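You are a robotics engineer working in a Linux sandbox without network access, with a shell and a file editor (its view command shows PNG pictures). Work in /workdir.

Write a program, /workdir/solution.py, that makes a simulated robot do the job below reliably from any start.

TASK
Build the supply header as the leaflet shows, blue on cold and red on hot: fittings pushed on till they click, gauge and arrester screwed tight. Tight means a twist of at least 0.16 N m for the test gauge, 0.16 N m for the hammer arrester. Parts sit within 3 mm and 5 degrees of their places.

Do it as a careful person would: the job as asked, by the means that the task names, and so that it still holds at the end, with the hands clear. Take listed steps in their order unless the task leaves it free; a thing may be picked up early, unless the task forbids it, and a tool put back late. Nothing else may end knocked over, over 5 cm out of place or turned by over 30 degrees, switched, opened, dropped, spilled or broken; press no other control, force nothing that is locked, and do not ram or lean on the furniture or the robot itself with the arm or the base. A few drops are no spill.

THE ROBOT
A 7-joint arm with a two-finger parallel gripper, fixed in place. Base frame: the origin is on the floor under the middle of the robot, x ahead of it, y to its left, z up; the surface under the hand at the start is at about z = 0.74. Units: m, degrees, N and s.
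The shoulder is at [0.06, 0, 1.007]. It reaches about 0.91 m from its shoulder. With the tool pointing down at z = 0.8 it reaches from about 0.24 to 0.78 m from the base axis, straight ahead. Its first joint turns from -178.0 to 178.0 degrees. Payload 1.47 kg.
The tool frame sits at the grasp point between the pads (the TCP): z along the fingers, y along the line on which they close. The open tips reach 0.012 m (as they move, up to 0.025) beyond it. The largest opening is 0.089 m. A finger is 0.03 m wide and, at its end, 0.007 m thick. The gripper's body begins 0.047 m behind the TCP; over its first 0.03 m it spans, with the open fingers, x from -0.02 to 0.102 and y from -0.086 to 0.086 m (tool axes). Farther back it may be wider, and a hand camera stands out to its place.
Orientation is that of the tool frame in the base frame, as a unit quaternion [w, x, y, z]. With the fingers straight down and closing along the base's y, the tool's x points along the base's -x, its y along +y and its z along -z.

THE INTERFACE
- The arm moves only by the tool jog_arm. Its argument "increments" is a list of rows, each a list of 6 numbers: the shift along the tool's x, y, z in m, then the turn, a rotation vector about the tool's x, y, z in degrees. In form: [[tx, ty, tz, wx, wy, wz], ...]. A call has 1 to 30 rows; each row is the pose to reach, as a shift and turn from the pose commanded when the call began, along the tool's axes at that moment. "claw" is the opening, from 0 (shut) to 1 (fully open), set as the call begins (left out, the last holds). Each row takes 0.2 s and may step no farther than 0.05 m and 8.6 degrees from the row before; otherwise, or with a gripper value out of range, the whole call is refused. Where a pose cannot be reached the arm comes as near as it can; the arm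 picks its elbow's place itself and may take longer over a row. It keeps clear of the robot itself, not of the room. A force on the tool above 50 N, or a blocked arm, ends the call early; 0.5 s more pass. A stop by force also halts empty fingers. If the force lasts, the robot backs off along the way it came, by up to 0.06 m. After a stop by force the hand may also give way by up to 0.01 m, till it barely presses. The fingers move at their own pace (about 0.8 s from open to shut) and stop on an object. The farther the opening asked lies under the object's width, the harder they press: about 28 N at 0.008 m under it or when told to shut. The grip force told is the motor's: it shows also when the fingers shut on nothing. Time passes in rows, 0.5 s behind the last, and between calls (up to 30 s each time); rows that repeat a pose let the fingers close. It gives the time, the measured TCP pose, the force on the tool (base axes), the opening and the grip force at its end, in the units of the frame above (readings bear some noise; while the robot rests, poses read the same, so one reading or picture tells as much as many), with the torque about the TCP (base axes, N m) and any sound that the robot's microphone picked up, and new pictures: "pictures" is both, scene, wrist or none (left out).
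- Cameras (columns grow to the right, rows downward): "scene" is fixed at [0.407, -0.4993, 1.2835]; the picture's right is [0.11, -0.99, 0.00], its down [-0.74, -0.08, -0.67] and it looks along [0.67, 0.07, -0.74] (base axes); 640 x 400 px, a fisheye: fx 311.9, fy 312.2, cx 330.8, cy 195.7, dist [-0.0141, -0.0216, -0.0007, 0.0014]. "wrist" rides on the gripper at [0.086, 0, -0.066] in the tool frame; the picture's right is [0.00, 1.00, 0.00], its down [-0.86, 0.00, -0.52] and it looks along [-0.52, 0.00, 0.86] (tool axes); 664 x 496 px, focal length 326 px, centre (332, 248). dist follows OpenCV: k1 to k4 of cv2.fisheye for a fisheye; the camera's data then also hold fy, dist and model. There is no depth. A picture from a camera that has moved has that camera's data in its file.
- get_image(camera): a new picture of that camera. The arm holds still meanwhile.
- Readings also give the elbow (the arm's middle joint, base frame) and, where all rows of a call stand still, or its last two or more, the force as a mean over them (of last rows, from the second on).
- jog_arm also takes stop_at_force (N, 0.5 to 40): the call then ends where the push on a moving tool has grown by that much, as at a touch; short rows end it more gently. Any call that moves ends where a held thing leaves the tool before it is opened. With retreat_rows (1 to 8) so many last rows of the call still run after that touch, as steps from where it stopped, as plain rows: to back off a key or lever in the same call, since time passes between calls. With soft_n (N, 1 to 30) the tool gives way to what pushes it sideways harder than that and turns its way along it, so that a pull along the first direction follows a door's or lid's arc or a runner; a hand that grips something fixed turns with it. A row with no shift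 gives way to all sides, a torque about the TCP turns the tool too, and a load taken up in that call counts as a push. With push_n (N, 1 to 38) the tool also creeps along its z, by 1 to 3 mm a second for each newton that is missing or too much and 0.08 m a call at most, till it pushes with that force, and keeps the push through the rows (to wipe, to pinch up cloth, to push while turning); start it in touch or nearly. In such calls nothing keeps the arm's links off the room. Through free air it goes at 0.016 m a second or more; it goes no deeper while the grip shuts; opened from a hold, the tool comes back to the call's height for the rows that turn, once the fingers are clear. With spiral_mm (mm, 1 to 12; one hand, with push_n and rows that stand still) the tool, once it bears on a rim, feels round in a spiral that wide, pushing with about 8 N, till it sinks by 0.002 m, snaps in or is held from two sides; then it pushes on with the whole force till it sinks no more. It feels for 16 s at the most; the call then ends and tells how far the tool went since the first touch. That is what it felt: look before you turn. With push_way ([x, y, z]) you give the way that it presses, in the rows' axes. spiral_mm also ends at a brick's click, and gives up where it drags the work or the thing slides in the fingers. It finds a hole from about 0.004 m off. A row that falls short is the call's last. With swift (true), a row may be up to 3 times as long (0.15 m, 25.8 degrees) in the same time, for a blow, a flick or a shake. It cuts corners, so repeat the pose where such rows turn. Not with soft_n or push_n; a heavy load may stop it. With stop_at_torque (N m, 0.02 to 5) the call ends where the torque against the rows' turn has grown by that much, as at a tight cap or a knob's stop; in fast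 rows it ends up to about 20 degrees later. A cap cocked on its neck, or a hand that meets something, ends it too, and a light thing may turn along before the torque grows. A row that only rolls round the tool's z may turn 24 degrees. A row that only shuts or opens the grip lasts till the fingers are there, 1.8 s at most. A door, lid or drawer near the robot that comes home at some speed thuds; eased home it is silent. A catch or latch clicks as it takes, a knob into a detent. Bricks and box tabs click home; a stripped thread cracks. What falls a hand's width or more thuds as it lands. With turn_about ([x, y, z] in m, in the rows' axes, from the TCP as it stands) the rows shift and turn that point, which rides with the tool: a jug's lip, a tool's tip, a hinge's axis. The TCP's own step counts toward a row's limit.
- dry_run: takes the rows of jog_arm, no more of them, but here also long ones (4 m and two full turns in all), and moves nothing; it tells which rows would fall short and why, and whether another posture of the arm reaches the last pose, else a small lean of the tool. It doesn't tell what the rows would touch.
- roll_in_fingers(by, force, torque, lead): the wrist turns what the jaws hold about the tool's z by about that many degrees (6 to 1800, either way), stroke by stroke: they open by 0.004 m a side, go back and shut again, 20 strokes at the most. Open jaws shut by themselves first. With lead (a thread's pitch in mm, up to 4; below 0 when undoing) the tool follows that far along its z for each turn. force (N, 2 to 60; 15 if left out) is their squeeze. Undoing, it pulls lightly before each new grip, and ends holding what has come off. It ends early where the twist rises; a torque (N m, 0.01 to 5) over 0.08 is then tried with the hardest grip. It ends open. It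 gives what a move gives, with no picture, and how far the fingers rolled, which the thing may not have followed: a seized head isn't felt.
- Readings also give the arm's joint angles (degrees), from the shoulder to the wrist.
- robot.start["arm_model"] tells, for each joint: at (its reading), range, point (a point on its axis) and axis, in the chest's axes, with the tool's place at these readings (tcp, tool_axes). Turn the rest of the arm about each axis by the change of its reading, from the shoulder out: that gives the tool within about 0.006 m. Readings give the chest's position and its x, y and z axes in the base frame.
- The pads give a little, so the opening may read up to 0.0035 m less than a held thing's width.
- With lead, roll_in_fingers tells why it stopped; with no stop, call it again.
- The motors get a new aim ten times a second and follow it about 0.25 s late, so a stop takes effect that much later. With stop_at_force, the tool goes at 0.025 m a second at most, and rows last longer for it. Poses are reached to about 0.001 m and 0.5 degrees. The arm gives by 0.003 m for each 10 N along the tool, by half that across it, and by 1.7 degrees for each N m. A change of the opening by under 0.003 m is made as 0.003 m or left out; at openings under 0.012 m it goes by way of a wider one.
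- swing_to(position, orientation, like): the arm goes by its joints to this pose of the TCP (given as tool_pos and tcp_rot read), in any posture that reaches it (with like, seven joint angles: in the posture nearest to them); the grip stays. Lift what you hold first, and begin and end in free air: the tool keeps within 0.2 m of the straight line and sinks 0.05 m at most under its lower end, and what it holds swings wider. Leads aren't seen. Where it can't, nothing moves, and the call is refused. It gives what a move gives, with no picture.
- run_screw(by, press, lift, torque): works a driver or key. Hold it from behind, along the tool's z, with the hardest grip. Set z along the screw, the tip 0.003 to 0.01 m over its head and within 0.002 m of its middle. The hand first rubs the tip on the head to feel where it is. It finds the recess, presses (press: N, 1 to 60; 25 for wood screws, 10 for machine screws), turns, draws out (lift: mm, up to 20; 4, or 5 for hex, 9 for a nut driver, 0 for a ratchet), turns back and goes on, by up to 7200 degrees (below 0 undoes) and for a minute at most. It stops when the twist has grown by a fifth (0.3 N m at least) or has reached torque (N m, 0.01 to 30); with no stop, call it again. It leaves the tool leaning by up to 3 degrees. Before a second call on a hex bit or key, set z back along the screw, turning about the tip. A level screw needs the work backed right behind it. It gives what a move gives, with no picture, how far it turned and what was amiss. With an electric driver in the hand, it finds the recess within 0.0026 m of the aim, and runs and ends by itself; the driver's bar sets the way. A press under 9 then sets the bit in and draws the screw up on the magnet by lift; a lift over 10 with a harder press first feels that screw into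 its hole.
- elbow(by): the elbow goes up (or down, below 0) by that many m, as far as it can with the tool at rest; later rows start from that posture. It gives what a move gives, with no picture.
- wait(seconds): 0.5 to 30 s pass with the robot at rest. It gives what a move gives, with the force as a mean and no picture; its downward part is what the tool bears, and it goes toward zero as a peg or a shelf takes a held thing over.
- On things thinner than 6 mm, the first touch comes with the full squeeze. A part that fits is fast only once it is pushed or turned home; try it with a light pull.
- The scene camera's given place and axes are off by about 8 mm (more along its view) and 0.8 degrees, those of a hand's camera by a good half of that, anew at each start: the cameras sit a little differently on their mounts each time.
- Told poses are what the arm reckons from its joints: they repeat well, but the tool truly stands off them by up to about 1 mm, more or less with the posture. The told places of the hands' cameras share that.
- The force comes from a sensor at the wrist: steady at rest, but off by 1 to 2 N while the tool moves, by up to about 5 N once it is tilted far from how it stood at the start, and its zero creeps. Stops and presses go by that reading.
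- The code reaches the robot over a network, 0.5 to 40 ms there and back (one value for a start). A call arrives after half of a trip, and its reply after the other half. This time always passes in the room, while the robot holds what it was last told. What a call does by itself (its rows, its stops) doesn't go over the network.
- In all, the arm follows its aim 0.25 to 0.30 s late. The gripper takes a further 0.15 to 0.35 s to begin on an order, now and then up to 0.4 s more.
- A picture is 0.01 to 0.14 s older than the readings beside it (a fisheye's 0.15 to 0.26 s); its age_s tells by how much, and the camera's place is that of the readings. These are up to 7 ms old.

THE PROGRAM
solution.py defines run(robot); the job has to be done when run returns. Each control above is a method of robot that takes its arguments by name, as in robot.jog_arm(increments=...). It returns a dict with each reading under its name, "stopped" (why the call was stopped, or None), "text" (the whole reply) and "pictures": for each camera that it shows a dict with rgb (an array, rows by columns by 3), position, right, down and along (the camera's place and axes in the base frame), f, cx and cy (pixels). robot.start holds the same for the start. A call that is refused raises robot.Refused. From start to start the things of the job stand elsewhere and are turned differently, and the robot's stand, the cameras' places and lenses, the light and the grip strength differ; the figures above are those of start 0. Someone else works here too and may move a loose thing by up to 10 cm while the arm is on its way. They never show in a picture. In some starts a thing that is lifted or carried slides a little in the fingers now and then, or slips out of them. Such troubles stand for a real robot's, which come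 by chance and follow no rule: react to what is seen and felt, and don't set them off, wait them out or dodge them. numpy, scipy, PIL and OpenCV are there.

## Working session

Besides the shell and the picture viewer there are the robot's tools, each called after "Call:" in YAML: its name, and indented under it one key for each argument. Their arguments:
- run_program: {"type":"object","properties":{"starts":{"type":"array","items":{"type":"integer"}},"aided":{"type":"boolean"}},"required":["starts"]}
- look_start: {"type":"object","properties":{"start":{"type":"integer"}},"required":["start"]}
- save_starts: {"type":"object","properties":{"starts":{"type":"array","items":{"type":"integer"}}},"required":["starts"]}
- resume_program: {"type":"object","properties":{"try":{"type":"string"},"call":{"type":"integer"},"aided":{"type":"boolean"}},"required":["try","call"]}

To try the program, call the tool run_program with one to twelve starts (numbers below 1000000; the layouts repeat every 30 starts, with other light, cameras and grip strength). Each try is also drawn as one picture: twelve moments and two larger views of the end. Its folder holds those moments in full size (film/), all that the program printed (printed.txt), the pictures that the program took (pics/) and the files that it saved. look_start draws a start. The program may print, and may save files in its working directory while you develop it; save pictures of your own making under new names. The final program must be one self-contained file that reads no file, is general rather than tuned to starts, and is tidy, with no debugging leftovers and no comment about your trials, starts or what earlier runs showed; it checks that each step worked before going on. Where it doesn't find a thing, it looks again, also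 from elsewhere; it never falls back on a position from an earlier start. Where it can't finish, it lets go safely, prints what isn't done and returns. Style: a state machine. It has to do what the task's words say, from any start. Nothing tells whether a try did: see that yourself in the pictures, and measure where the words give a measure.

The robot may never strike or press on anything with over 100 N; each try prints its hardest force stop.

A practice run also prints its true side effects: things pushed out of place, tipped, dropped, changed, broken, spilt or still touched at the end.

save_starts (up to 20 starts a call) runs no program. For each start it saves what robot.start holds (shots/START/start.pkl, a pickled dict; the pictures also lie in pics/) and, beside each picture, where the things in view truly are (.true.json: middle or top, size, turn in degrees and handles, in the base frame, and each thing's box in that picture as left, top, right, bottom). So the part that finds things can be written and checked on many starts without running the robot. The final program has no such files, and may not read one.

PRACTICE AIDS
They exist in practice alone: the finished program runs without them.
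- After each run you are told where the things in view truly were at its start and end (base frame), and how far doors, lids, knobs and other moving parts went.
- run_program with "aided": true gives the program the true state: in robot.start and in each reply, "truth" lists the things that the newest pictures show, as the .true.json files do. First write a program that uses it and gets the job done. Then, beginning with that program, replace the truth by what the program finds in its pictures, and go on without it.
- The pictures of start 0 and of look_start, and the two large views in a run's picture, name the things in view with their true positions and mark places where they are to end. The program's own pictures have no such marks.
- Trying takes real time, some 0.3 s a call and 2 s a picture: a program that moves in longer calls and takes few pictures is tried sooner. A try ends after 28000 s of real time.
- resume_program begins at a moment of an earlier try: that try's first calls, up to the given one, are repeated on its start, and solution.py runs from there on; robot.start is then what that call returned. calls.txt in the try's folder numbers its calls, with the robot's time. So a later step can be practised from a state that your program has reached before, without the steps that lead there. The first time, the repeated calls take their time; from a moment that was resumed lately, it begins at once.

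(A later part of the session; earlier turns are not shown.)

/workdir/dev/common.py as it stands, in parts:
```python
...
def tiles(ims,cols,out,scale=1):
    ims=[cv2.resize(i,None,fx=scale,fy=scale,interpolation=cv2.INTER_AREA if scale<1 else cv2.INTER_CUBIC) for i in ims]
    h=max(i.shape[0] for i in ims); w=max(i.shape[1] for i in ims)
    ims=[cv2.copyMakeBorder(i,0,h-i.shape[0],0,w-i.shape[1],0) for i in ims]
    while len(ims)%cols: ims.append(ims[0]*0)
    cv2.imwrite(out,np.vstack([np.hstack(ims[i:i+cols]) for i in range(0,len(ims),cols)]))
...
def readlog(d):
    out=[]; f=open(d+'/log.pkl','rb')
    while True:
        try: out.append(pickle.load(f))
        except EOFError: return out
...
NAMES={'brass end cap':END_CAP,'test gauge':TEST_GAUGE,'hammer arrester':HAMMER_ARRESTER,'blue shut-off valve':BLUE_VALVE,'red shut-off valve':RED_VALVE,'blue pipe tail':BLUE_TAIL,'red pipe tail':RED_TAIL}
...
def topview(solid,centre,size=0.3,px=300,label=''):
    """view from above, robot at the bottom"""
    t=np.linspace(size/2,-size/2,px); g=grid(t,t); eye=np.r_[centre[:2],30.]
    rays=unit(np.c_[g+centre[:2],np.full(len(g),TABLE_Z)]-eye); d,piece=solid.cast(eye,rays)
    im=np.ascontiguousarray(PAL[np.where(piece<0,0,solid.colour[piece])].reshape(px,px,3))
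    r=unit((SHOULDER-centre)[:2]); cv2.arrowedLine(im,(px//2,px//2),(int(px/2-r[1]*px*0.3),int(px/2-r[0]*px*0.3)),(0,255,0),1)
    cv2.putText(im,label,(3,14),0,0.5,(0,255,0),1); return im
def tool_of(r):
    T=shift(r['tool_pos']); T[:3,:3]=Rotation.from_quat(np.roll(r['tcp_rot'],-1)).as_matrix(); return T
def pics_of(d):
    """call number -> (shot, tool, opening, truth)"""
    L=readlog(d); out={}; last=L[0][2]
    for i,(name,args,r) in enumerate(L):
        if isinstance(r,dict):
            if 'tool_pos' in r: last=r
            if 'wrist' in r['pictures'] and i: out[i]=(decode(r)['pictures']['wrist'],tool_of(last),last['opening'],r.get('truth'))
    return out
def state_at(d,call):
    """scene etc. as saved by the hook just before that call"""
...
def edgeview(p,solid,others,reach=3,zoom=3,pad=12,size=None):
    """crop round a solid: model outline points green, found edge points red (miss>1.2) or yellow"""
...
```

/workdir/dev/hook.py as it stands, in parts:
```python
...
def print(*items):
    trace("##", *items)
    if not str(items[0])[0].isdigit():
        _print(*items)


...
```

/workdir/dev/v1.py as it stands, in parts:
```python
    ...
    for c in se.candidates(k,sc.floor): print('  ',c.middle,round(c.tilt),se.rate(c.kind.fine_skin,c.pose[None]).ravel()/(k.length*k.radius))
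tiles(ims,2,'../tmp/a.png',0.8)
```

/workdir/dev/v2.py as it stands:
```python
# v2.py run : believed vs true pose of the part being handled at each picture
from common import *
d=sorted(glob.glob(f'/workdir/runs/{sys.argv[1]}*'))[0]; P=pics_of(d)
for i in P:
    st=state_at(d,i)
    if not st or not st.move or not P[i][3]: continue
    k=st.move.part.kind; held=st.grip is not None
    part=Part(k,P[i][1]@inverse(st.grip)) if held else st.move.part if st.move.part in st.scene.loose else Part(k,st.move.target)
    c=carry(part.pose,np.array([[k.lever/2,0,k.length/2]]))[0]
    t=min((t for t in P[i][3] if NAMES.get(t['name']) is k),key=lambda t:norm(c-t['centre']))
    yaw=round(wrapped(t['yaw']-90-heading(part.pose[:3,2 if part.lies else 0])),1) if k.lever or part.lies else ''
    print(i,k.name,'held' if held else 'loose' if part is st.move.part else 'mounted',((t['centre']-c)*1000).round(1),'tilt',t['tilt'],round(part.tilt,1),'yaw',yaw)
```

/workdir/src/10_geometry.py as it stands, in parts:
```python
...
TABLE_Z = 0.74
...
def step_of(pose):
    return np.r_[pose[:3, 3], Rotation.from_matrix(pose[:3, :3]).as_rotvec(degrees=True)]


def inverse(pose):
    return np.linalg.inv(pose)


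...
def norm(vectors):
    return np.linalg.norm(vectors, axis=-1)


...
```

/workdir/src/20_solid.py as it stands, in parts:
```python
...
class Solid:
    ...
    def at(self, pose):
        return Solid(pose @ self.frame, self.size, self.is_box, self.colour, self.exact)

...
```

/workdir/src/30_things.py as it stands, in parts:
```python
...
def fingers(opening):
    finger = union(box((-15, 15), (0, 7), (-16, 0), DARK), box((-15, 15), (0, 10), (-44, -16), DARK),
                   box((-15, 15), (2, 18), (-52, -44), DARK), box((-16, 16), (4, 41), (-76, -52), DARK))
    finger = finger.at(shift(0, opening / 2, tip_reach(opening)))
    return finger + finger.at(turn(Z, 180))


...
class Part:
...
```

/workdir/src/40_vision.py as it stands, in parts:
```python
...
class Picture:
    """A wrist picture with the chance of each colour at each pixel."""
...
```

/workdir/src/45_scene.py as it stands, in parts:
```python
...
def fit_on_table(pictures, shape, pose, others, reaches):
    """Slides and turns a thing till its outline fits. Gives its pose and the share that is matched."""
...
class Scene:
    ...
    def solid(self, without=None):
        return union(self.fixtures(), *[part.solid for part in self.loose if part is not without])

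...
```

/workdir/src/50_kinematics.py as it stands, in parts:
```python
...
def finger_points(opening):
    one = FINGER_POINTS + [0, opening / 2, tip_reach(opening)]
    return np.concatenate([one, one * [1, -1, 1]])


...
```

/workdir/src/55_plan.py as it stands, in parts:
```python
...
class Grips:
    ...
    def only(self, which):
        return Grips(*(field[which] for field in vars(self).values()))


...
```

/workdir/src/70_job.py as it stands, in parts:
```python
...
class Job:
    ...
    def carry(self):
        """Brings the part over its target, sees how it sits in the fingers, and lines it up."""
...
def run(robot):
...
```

```bash
cd /workdir; cat runs/018_start1/trace.txt | cut -c1-130 | grep -v "grip\|down" 
```

```text
[48] ## found 16 parts
[54] see hammer arrester 0.53 [0.6, 0.1, 0.2, 0.2, -0.0, -0.6]
[68] hand 0.61 [-0.7, 0.1, 1.2, -0.0, -1.8, -0.0]
[77] see hammer arrester 0.58 [-0.2, -4.0, 0.1, 0.0, 0.0, 0.1]
[87] hand 0.41 [-2.1, 0.4, 2.1, -0.0, 0.6, 0.0]
[98] see hammer arrester 0.57 [0.2, -0.4, 0.0, 0.0, 0.0, -0.0]
[112] hand 0.53 [-3.0, 0.1, 3.5, -0.0, 0.8, -0.0]
[112] seat [0.0, 0.0, 0.0]
[117] touch 7.7mm [2.7, 1.3, -1.4]
[118] roll 3.0mm 1060.00 None
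[119] roll 1.7mm 339.00 the twist at the wrist rose to the torque asked for
[122] check 0.62 [0.5, 0.4, 0.0, 0.0, 0.0, 0.0]
[122] ## 1: hammer arrester is on
[129] see test gauge 0.43 [-0.1, -0.1, -0.0, 0.0, -0.0, -0.0]
[142] hand 0.76 [-1.1, 0.2, 1.4, 0.0, 1.4, -0.0]
[154] see test gauge 0.62 [0.8, -0.0, 0.0, 0.0, -0.0, 0.0]
[167] hand 0.52 [-2.4, 0.4, 2.4, -0.0, 3.0, -0.0]
[167] seat [0.0, 0.0, 0.0]
[169] touch 9.8mm [1.2, 0.5, -1.2]
[170] spiral 7.6mm stopped in row 3: it sank and bears again, or is held from two sides; the commanded pose is now the measured on
[171] roll 3.5mm 1080.00 None
[172] roll 2.7mm 310.00 the twist at the wrist rose to the torque asked for
[175] check 0.24 [-0.2, 0.6, 0.0, 0.0, 0.0, 0.0]
[175] ## 2: test gauge is on
[183] see end cap 0.47 [1.5, -1.5, 0.0, -0.0, 0.0, -0.0]
[195] hand 0.88 [-1.3, 0.1, 0.8, 0.0, -0.5, -0.0]
[195] seat [-0.6, -0.1, -0.0]
[200] touch 15.7mm [1.5, 0.1, -0.6]
[201] spiral 1.0mm None [0.0018, 0.0006, -0.0005] [-17.9, -5.2, 13.4]
[209] top 1.0mm 0.0mm [-0.2, -0.2, 1.0]
[210] push 0.8mm [-1.5, -0.1, 16.8] 0
[211] push 0.7mm [0.5, -0.1, 25.4] 0
[212] push -0.2mm [-0.1, 0.2, 36.4] 1
[214] check 0.84 [0.3, -0.2, 0.0, 0.0, 0.0, 0.0]
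[214] ## 3: end cap is on
[221] see end cap 0.55 [2.3, 1.8, 0.0, 0.0, -0.0, -0.0]
[234] hand 0.85 [-1.7, 0.2, 1.0, 0.0, -0.6, -0.0]
[234] seat [0.4, 0.3, -0.0]
[239] touch 18.4mm [0.8, 0.2, 0.5]
[240] spiral 1.1mm stopped in row 3: it sank and bears again, or is held from two sides; the commanded pose is now the measured on
[248] top 1.1mm 0.0mm [-0.1, 0.0, 0.5]
[249] push 0.9mm [-1.7, -0.4, 17.2] 0
[250] push 0.7mm [-1.5, -1.2, 25.9] 0
[251] push -0.3mm [-0.4, 0.9, 36.5] 1
[253] check 0.82 [0.4, 0.4, 0.0, 0.0, 0.0, 0.0]
[253] ## 4: end cap is on
[261] see blue valve 0.54 [0.2, 0.6, -0.1, -0.3, -0.0, -0.5]
[276] hand 0.48 [-2.7, 2.3, 4.9, 4.1, 11.8, -2.9]
[289] see blue valve 0.65 [1.2, -0.1, 0.0, 0.0, -0.0, 0.5]
[303] hand 0.54 [-0.7, 0.4, -0.4, -0.0, -0.1, 3.6]
[303] seat [-1.0, 0.2, 0.0]
[308] touch 0.9mm [0.2, -0.1, 0.4]
[316] top 1.2mm 0.0mm [-0.2, -0.1, 0.5]
[317] push 0.6mm [-2.7, -1.0, 17.3] 0
[318] push -0.2mm [-1.8, -1.2, 27.1] 1
[320] check 0.69 [-0.9, -0.2, 0.0, 0.0, 0.0, 0.0]
[320] ## 5: blue valve is on
[328] see blue valve 0.48 [1.7, -0.0, 0.0, 0.0, -0.0, -0.7]
[342] hand 0.43 [-1.6, -5.3, 2.3, -12.0, -3.0, -0.3]
[355] see blue valve 0.44 [1.2, 1.3, -0.7, -0.0, -0.0, -0.1]
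[368] hand 0.48 [-2.1, 2.3, 5.9, 4.1, 12.1, -3.0]
[383] see blue valve 0.66 [0.5, -0.7, 0.0, 0.0, 0.0, -4.1]
[398] hand 0.56 [-3.0, -0.1, 0.9, 0.0, 0.5, 10.8]
[398] seat [0.0, 0.0, 0.0]
[403] touch 0.6mm [0.2, -0.5, -0.1]
[411] top 1.3mm 0.0mm [0.4, -0.1, 0.5]
[412] push 0.7mm [-2.0, -1.0, 17.4] 0
[413] push -0.3mm [-2.1, -0.8, 26.0] 1
[415] check 0.53 [-0.6, -1.6, 0.0, 0.0, 0.0, 2.4]
[415] ## 6: blue valve is on
[422] see red valve 0.51 [0.6, -0.8, -0.4, 0.0, -0.0, 0.1]
[436] hand 0.54 [-3.3, 2.0, 2.2, 3.4, 9.5, -2.4]
[451] see red valve 0.72 [0.3, -0.6, 0.0, 0.0, 0.0, -2.0]
[464] hand 0.71 [-0.9, 0.2, 0.4, -0.0, -0.1, 3.4]
[464] seat [0.0, 0.0, 0.0]
[469] touch 1.4mm [0.0, 0.0, 0.8]
[477] top 1.2mm 0.0mm [0.0, 0.0, 0.5]
[478] push -0.3mm [-3.5, 0.1, 16.2] 1
[480] check 0.65 [-0.2, -0.1, 0.0, 0.0, 0.0, -2.5]
[480] ## 7: red valve is on
[489] see red valve 0.52 [1.2, 1.6, -0.7, 0.4, 0.0, 0.6]
[503] hand 0.59 [-1.6, 2.1, 6.5, 3.8, 12.8, -2.8]
[514] see red valve 0.70 [1.6, 1.1, 0.0, -0.0, -0.0, 5.5]
[528] hand 0.56 [-3.5, 0.7, 2.1, -0.1, 1.4, -10.9]
[528] seat [0.0, 0.0, 0.0]
[533] touch 9.9mm [1.5, 0.4, -2.0]
[534] spiral 1.0mm stopped in row 3: it sank and bears again, or is held from two sides; the commanded pose is now the measured on
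[542] top 1.1mm 0.0mm [-0.2, 0.2, 0.8]
[543] push -0.3mm [-3.6, -1.0, 17.7] 1
[545] check 0.62 [-0.8, -0.9, 0.0, 0.0, 0.0, 1.8]
[545] ## 8: red valve is on
[553] see blue tail 0.89 [0.9, 0.8, 0.2, -0.0, -0.0, -0.0]
[566] hand 0.68 [-5.4, 0.1, 4.0, 0.0, 0.6, -0.0]
[566] seat [0.4, 0.3, -0.0]
[571] touch 16.5mm [1.3, 0.5, 0.7]
[572] spiral -0.1mm None [0.0009, -0.0002, 0.0] [0.8, 1.1, 4.3]
[580] top -0.9mm 0.0mm [0.1, -0.1, 0.5]
[581] push -0.8mm [-1.4, -0.9, 17.0] 0
[582] push -2.2mm [-4.6, -1.6, 27.8] 1
[584] check 0.73 [0.5, 0.2, 0.0, 0.0, 0.0, 0.0]
[584] ## 9: blue tail is on
[592] see blue tail 1.00 [0.1, -0.6, 0.0, -0.0, 0.0, -0.0]
[605] hand 0.86 [-0.3, 0.4, 0.7, 0.0, -0.7, -0.0]
[605] seat [-0.2, -0.3, -0.0]
[610] touch -0.2mm [0.0, -0.4, 1.0]
[618] top -0.9mm 0.0mm [-0.1, -0.3, 0.5]
[619] push -1.2mm [-1.4, -1.2, 18.5] 0
[620] push -1.4mm [-1.2, -0.8, 27.6] 0
[621] push -2.6mm [-1.4, -0.5, 36.7] 1
[623] check 0.76 [0.4, 0.6, 0.0, 0.0, 0.0, 0.0]
[623] ## 10: blue tail is on
[630] see red tail 0.90 [0.8, -0.2, 0.0, -0.0, -0.0, -0.0]
[643] hand 0.73 [-11.5, 0.1, 7.2, 0.0, 7.2, 0.0]
[643] seat [0.7, 0.3, -0.0]
[648] touch -0.7mm [0.2, -0.5, 0.9]
[656] top -0.8mm 0.0mm [0.1, -0.5, 0.8]
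[657] push -1.1mm [-2.0, -0.4, 18.8] 0
[658] push -1.3mm [-1.2, -0.1, 27.8] 0
[659] push -2.4mm [-3.5, 0.0, 37.8] 1
[661] check 0.81 [-1.3, 1.6, 0.0, 0.0, 0.0, 0.0]
[661] ## 11: red tail is on
[668] see red tail 0.92 [2.3, -0.2, 0.0, 0.0, 0.0, 0.0]
[681] hand 0.67 [-11.5, 0.0, 6.8, 0.0, 6.3, 0.0]
[681] seat [1.0, 0.2, -0.0]
[686] touch 14.8mm [1.4, -0.2, -0.5]
[687] spiral -0.3mm None [0.0005, 0.0006, 0.0] [4.1, 0.0, 2.2]
[695] top -0.8mm 0.0mm [-0.1, -0.3, 0.9]
[696] push -2.1mm [-2.9, -1.1, 17.7] 1
[698] check 0.95 [-1.9, 0.6, 0.0, 0.0, 0.0, 0.0]
[698] ## 12: red tail is on
[706] see end cap 0.57 [1.9, 0.1, 0.0, 0.0, 0.0, 0.0]
[719] hand 1.00 [-0.9, 0.1, 0.7, 0.0, -0.1, -0.0]
[719] seat [-1.0, -0.6, 0.0]
[724] touch 12.5mm [1.5, 0.9, -0.9]
[725] spiral -3.6mm None [0.0021, -0.0002, -0.001] [5.6, 13.1, 6.7]
[733] top -2.9mm 0.0mm [0.5, 0.3, 0.8]
[734] push -3.3mm [-2.4, -1.5, 17.6] 0
[735] push -4.3mm [-0.4, -0.3, 26.5] 1
[737] check 0.74 [1.8, 1.4, 0.0, 0.0, 0.0, 0.0]
[737] ## 13: end cap is on
[745] see end cap 0.65 [-1.5, 1.5, -0.4, -0.0, -0.0, 0.0]
[757] hand 0.93 [0.2, 0.2, 1.1, 0.0, -0.4, -0.0]
[757] seat [0.0, -0.0, 0.0]
[762] touch -2.9mm [0.2, -0.6, 2.2]
[770] top -2.9mm 0.0mm [0.2, 0.0, 0.8]
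[771] push -3.2mm [-2.0, -1.4, 17.3] 0
[772] push -4.2mm [-1.9, -1.2, 26.4] 1
[774] check 0.53 [1.0, 1.3, 0.0, 0.0, 0.0, 0.0]
[774] ## 14: end cap is on
[781] see end cap 0.54 [0.7, -1.4, 0.0, -0.0, -0.0, 0.0]
[794] hand 0.88 [-1.6, 0.2, 1.2, 0.0, -0.5, -0.0]
[794] seat [-1.3, -0.0, -0.0]
[799] touch 15.5mm [2.0, 0.6, 1.2]
[800] spiral -2.0mm stopped in row 3: it sank and bears again, or is held from two sides; the commanded pose is now the measured o
[808] top -2.9mm 0.0mm [0.1, 0.1, 1.0]
[809] push -3.2mm [-2.3, 0.0, 17.6] 0
[810] push -3.3mm [-1.8, -0.1, 27.7] 0
[811] push -4.1mm [-1.2, 0.5, 36.6] 1
[813] check 0.51 [0.2, 0.1, 0.0, 0.0, 0.0, 0.0]
[813] ## 15: end cap is on
[821] see end cap 0.56 [2.7, -1.4, 0.0, -0.0, -0.0, 0.0]
[835] hand 0.95 [-0.7, 0.2, 0.6, 0.0, -0.2, -0.0]
[835] seat [-0.9, -0.1, 0.0]
[840] touch -2.9mm [0.3, 0.1, 0.5]
[848] top -3.0mm 0.0mm [-0.1, -0.1, 0.8]
[849] push -3.1mm [-1.0, -0.9, 18.5] 0
[850] push -3.2mm [-1.9, -0.9, 27.7] 0
[851] push -4.4mm [-1.9, -0.2, 37.7] 1
[853] check 0.49 [0.3, 0.1, 0.0, 0.0, 0.0, 0.0]
[853] ## 16: end cap is on
[858] ## the header is built
```

```bash
cd /workdir; for d in runs/018_start1 runs/018_start2; do ls -la --time-style=full-iso $d | awk '{print $7,$9}' | grep "solution\|log.pkl\|film$"; done; ls -la --time-style=full-iso runs/018_start1/pics | head -8; python - <<'E'
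import re,collections
for d in ('runs/018_start1',):
    rows=[l.split() for l in open(d+'/calls.txt')]
    T=collections.Counter(); N=collections.Counter(); last=0
    for r in rows:
        try: t=float(r[1])
        except: print(r); continue
        T[r[3]]+=t-last; N[r[3]]+=1; last=t
    print(T,N)
E
```

```text
16:42:03.489095748 film
16:40:46.005099227 log.pkl
15:59:45.548976126 solution.py
16:16:58.385163340 film
16:16:21.290513630 log.pkl
15:59:48.398390269 solution.py
total 35220
drwxr-xr-x 2 agent agent   4096 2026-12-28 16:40:45.974774692 +0000 .
drwxr-xr-x 4 agent agent   4096 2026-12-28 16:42:03.585095743 +0000 ..
-rw-r--r-- 1 agent agent    276 1970-01-01 00:00:00.000000000 +0000 000_scene.json
-rw-r--r-- 1 agent agent 374808 1970-01-01 00:00:00.000000000 +0000 000_scene.png
-rw-r--r-- 1 agent agent    197 1970-01-01 00:00:00.000000000 +0000 000_wrist.json
-rw-r--r-- 1 agent agent 473026 1970-01-01 00:00:00.000000000 +0000 000_wrist.png
-rw-r--r-- 1 agent agent    194 1970-01-01 00:00:00.000000000 +0000 003_wrist.json
Counter({'jog_arm': 1265.6, 'roll_in_fingers': 205.10000000000002, 'swing_to': 3.7, 'get_image': 2.2000000000000117}) Counter({'jog_arm': 778, 'get_image': 75, 'roll_in_fingers': 4, 'swing_to': 1})
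```

View /workdir/runs/018_start1/film.png

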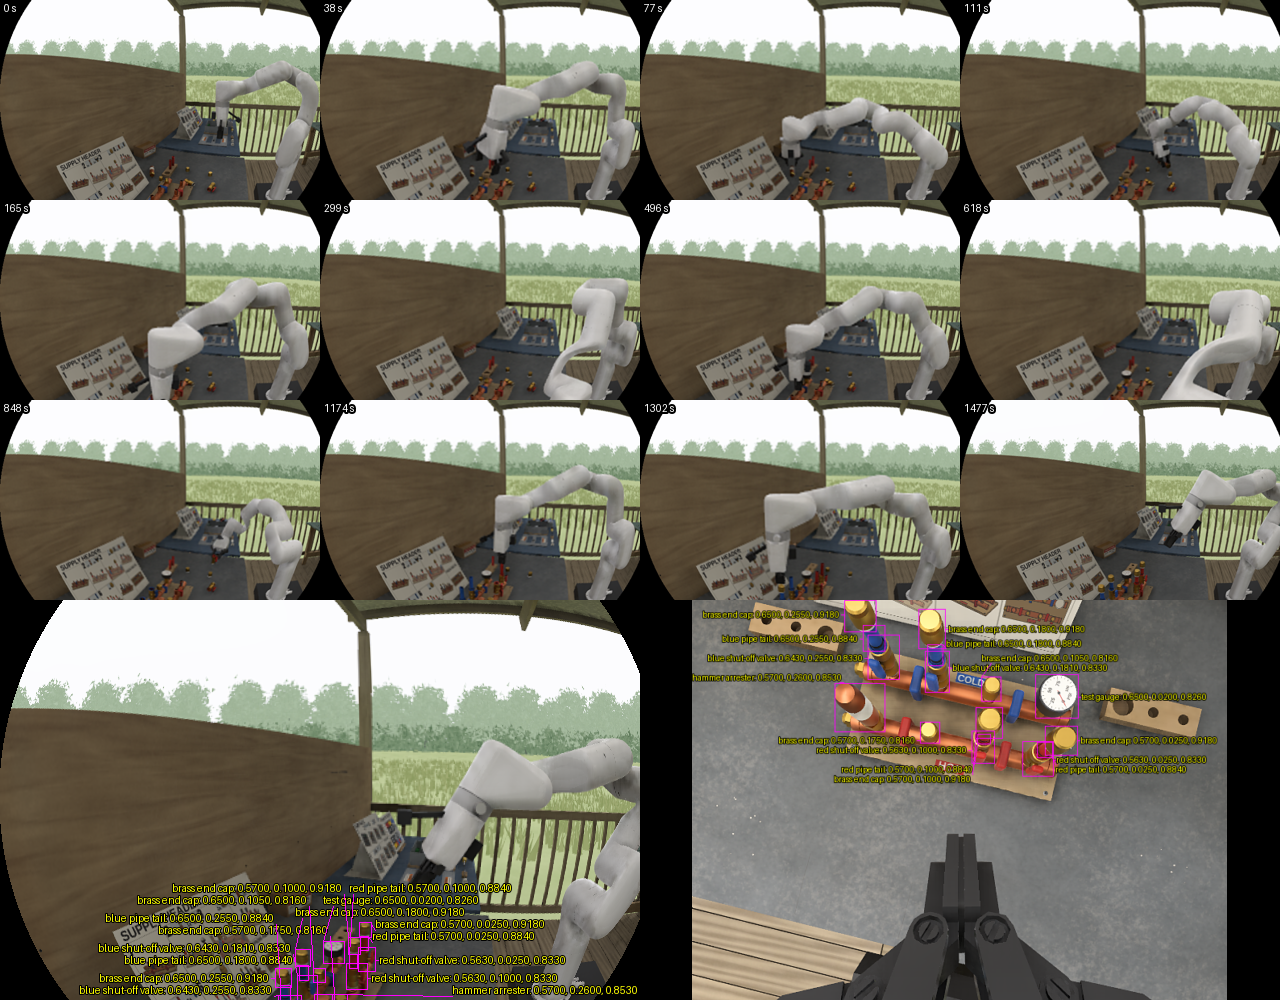

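```bash
cd /workdir/dev; export OMP_NUM_THREADS=1 OPENBLAS_NUM_THREADS=1; cat > gather.py <<'E'
# gather.py run... : cache close-ups (picture args, scene, believed part, truth) in tmp/close_<run>.pkl is too big; build lazily instead
from common import *
def closeups(name):
    d=sorted(glob.glob(f'/workdir/runs/{name}*'))[0]; P=pics_of(d)
    for i in P:
        st=state_at(d,i)
        if not st or not st.move or not P[i][3]: continue
        k=st.move.part.kind; held=st.grip is not None; sc=st.scene
        mode='held' if held else 'loose' if st.move.part in sc.loose else 'mounted'
        part=Part(k,P[i][1]@inverse(st.grip)) if held else st.move.part if mode=='loose' else Part(k,st.move.target)
        c=carry(part.pose,np.array([[k.lever/2,0,k.length/2]]))[0]
        t=min((t for t in P[i][3] if NAMES.get(t['name']) is k),key=lambda t:norm(c-t['centre']))
        yield types.SimpleNamespace(run=name,call=i,kind=k,mode=mode,part=part,truth=t,err=t['centre']-c,scene=sc,grip=st.grip,snap=P[i][:3],move=st.move,
            picture=lambda a=P[i],sc=sc:Picture(*a[:3],sc.mount,sc.solid()))
E
cat > t9.py <<'E'
from gather import *
ims=[]
for c in closeups('018_start1'):
    if c.call in (129,154,167,183,195,261,276,289,303,320,451,464,553,566,643,719):
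        p=c.picture(); k=c.kind; others=c.scene.solid(c.part); pose=c.part.pose
        if c.mode!='held': pose,m=fit_on_table([p],k.shape,pose,others,(14,8,4,2))
        im=edgeview(p,k.shape.at(pose),others,4,size=330); cv2.putText(im,f'{c.call} {c.mode}',(2,26),0,0.45,(255,255,255),1); ims.append(im)
tiles(ims,4,'../tmp/a.png')
E
python t9.py
```

```text
(no output)
```

View /workdir/tmp/a.png

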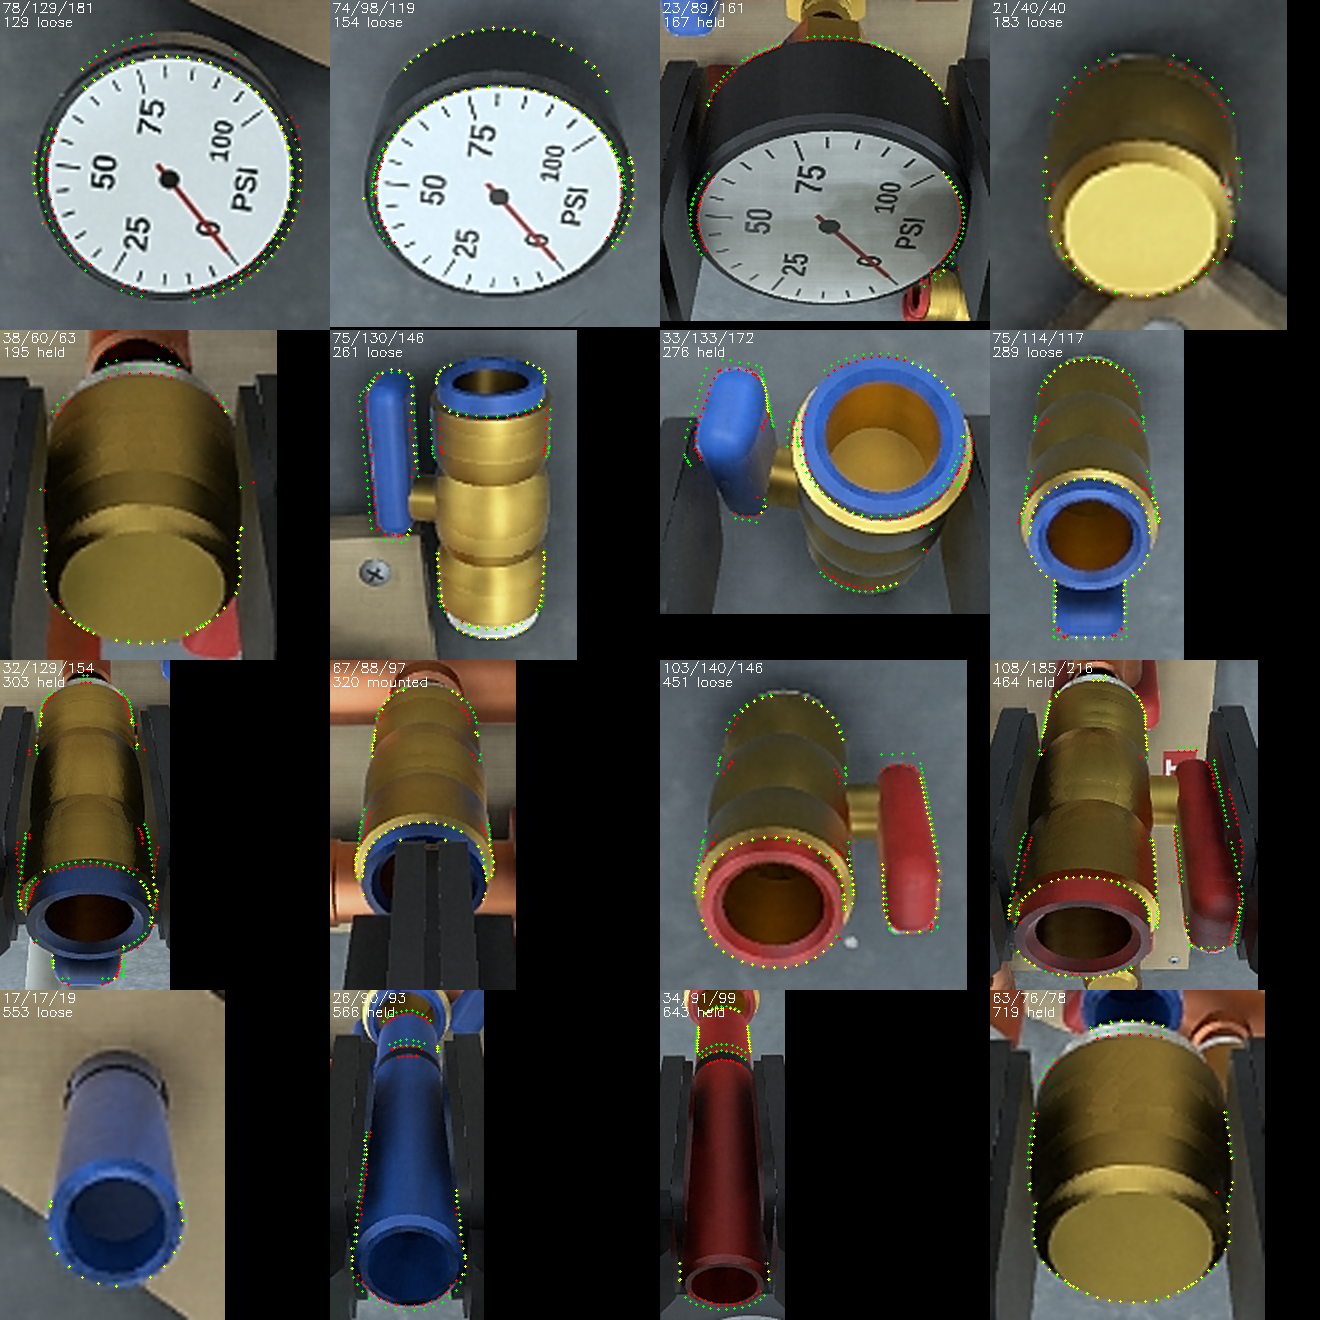

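```bash
cd /workdir/dev; export OMP_NUM_THREADS=1 OPENBLAS_NUM_THREADS=1; python v2.py 018_start1 | grep -v "loose.*tilt 0 0.0 yaw $" | grep -v "mounted.*yaw $"; python v2.py 018_start2 | grep -v "mounted.*yaw $"; tail -5 ../runs/018_start2/trace.txt
```

```text
54 hammer arrester loose [ 1.1  0.1 -0.5] tilt 90 90.0 yaw 0.0
68 hammer arrester held [ 0.   0.4 -0.5] tilt 90 90.1 yaw -0.4
77 hammer arrester loose [ 2.3  3.7 -0.5] tilt 90 90.0 yaw -0.2
87 hammer arrester held [ 0.7  0.5 -0.7] tilt 0 0.0 yaw 
112 hammer arrester held [-0.6  0.2 -0.7] tilt 0 0.2 yaw 
142 test gauge held [1.  0.9 0.4] tilt 1 0.0 yaw 
167 test gauge held [-0.1  0.5 -1. ] tilt 0 0.1 yaw 
195 end cap held [-1.5 -0.7 -0.5] tilt 1 0.5 yaw 
234 end cap held [-1.2 -1.1  0.3] tilt 1 0.2 yaw 
261 blue valve loose [ 0.4  1.1 -0.7] tilt 90 90.0 yaw 1.0
276 blue valve held [-0.5 -0.3 -1.5] tilt 0 0.2 yaw -0.2
289 blue valve loose [-0.2 -0.4  0. ] tilt 0 0.0 yaw -1.0
303 blue valve held [-1.3  0.1  0.6] tilt 1 0.1 yaw -1.1
320 blue valve mounted [ 0.4  0.5 -0. ] tilt 0 0.0 yaw -2.0
328 blue valve loose [ 0.9  0.5 -0.7] tilt 90 90.0 yaw 1.0
342 blue valve held [ 0.9 -0.  -0.4] tilt 90 89.9 yaw 2.5
355 blue valve loose [ 1.  -0.1 -0.7] tilt 90 90.0 yaw 0.2
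368 blue valve held [-0.1  0.1 -1.2] tilt 1 0.3 yaw -0.4
383 blue valve loose [-0.1 -0.2  0. ] tilt 0 0.0 yaw 0.0
398 blue valve held [0.2 1.5 0.7] tilt 0 0.0 yaw -4.8
415 blue valve mounted [ 0.5  1.5 -0. ] tilt 0 0.0 yaw -4.0
422 red valve loose [ 0.9  1.1 -0.7] tilt 90 90.0 yaw 0.0
436 red valve held [ 1.3 -0.2 -0.5] tilt 0 0.2 yaw -0.1
451 red valve loose [ 1.1 -0.1  0. ] tilt 0 0.0 yaw 0.0
464 red valve held [ 0.8  0.9 -0.1] tilt 0 0.1 yaw -2.7
480 red valve mounted [ 0.6  0.5 -0. ] tilt 0 0.0 yaw -3.0
489 red valve loose [ 1.3  0.5 -0.7] tilt 90 90.0 yaw -0.5
503 red valve held [ 0.9  0.5 -0.4] tilt 0 0.2 yaw -0.5
514 red valve loose [1.  0.1 0. ] tilt 0 0.0 yaw 0.0
528 red valve held [ 0.8 -1.3 -0.1] tilt 1 0.5 yaw 4.0
545 red valve mounted [ 0.6  0.5 -0. ] tilt 0 0.0 yaw 4.0
566 blue tail held [-0.8 -0.6 -0.6] tilt 0 0.2 yaw 
605 blue tail held [ 0.2 -0.1 -0.9] tilt 0 0.4 yaw 
643 red tail held [-0.   0.1 -0. ] tilt 0 0.5 yaw 
681 red tail held [-1.1 -0.2 -0.6] tilt 0 0.3 yaw 
719 end cap held [-1.2 -0.7 -0.5] tilt 1 0.3 yaw 
757 end cap held [ 1.1  0.2 -0.4] tilt 0 0.4 yaw 
794 end cap held [-2.2 -0.2 -1. ] tilt 1 0.6 yaw 
835 end cap held [-0.1 -0.1 -0.3] tilt 0 0.1 yaw 
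58 hammer arrester loose [-0.1 -1.7 -0.5] tilt 90 90.0 yaw 1.0
73 hammer arrester held [-1.7 -1.3 -2. ] tilt 1 0.2 yaw 
85 hammer arrester loose [-1.4 -0.3  0. ] tilt 0 0.0 yaw 
99 hammer arrester held [-0.4 -0.4  0.5] tilt 0 0.0 yaw 
116 test gauge loose [ 0.8 -0.4  0. ] tilt 0 0.0 yaw 
129 test gauge held [-0.4 -0.8 -0.1] tilt 0 0.1 yaw 
148 end cap loose [-2.3 -2.   0. ] tilt 0 0.0 yaw 
162 end cap held [ 0.9 -0.4 -0.1] tilt 1 0.5 yaw 
187 end cap loose [ 0.5 -1.6  0. ] tilt 0 0.0 yaw 
200 end cap held [-0.8  0.8  0.7] tilt 1 0.2 yaw 
227 blue valve loose [ 0.5 -1.7 -0.7] tilt 90 90.0 yaw 1.5
239 blue valve held [-0.8 -2.2 -0.9] tilt 90 90.0 yaw 1.1
248 blue valve loose [-1.2 -2.5 -0.7] tilt 90 90.0 yaw 0.2
261 blue valve held [-0.2  0.5 -0.8] tilt 1 0.4 yaw -0.4
276 blue valve loose [0.3 0.1 0. ] tilt 0 0.0 yaw -1.0
291 blue valve held [-0.4 -0.8  0.9] tilt 1 0.6 yaw -1.1
308 blue valve mounted [ 0.1 -1.1 -0. ] tilt 0 0.0 yaw -1.1
317 blue valve loose [ 0.8 -0.9 -0.7] tilt 90 90.0 yaw 0.5
[308] check 0.78 [-1.2, 0.2, 0.0, 0.0, 0.0, 0.0]
[308] ## 5: blue valve is on
[317] see blue valve 0.48 [1.7, -0.2, -1.0, -0.4, -0.0, -0.8]
[323] grip 0.0mm 40.0mm 30.46 [-3.7, -1.0, 9.5]
[324] ## the jaws didn't close on the blue valve
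```

```bash
cd /workdir/dev; export OMP_NUM_THREADS=1 OPENBLAS_NUM_THREADS=1; cat > t9.py <<'E'
from common import *
d='../runs/018_start2'; st=state_at(d,317); L=readlog(d); m=st.move
print(step_of(m.grip.pose),m.grip.opening)
for i in range(317,325):
    n,a,r=L[i]
    if 'tool_pos' in r: print(i,{k:(v if k!='increments' else len(v)) for k,v in a.items()},r['tool_pos'],r['wrist_force'],r['opening'],r['joint angles'],r['stopped'])
T=tool_of(L[322][2]); ims=[]
for w in (m.grip.opening,0.04):
    f=fingers(w).only(np.array([0,4])).at(T); print(carry(T,finger_points(w))[:,2].min()-TABLE_Z)
    ims.append(topview(st.scene.solid()+f,m.part.middle,0.16,400))
ims.append(cv2.resize(cv2.imread(sorted(glob.glob(d+'/film/*wrist*'))[-1]),(535,400)) if glob.glob(d+'/film/*wrist*') else ims[0]*0)
tiles(ims,3,'../tmp/a.png')
E
python t9.py; ls ../runs/018_start2/film
```

```text
[  0.0029   0.0216   0.0539 100.7301 -83.0355  58.1565] 0.07600000000000001
318 {'increments': 1} [0.7172, 0.4081, 0.8341] [-0.5, -0.3, -0.8] 0.0759 [21.3, 56.4, 22.0, 66.0, -49.8, 40.9, -122.3] None
319 {'increments': 18, 'stop_at_force': 7} [0.7514, 0.4131, 0.7735] [-0.6, -0.3, -0.9] 0.0759 [24.0, 71.7, 21.1, 47.7, -48.5, 41.7, -128.1] None
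320 {'increments': 1} [0.7526, 0.4107, 0.7735] [-0.6, -0.3, -1.0] 0.0759 [23.7, 71.6, 21.1, 48.1, -48.5, 41.4, -128.1] None
321 {'increments': 1} [0.7519, 0.4112, 0.7741] [-0.5, -0.3, -0.4] 0.0759 [23.7, 71.1, 20.7, 49.0, -48.8, 40.8, -126.8] None
322 {'increments': 1} [0.7516, 0.4117, 0.7737] [-0.4, -0.1, -1.0] 0.0759 [23.8, 71.8, 21.3, 47.6, -48.1, 42.0, -128.0] None
323 {'increments': 1, 'claw': 0.0} [0.7531, 0.4146, 0.7849] [-3.7, -1.0, 9.5] 0.0 [23.6, 70.5, 21.4, 48.5, -48.4, 41.1, -127.7] None
324 {'increments': 1, 'claw': 0.8539325842696631} [0.7529, 0.4147, 0.7848] [-0.5, -0.3, -0.6] 0.0757 [23.6, 70.3, 21.3, 48.9, -48.3, 41.0, -127.5] None
0.011604907239287199
0.005434325556263331
00_0s.png
01_17s.png
02_42s.png
03_74s.png
04_98s.png
05_117s.png
06_153s.png
07_278s.png
08_421s.png
09_496s.png
10_611s.png
11_703s.png
```

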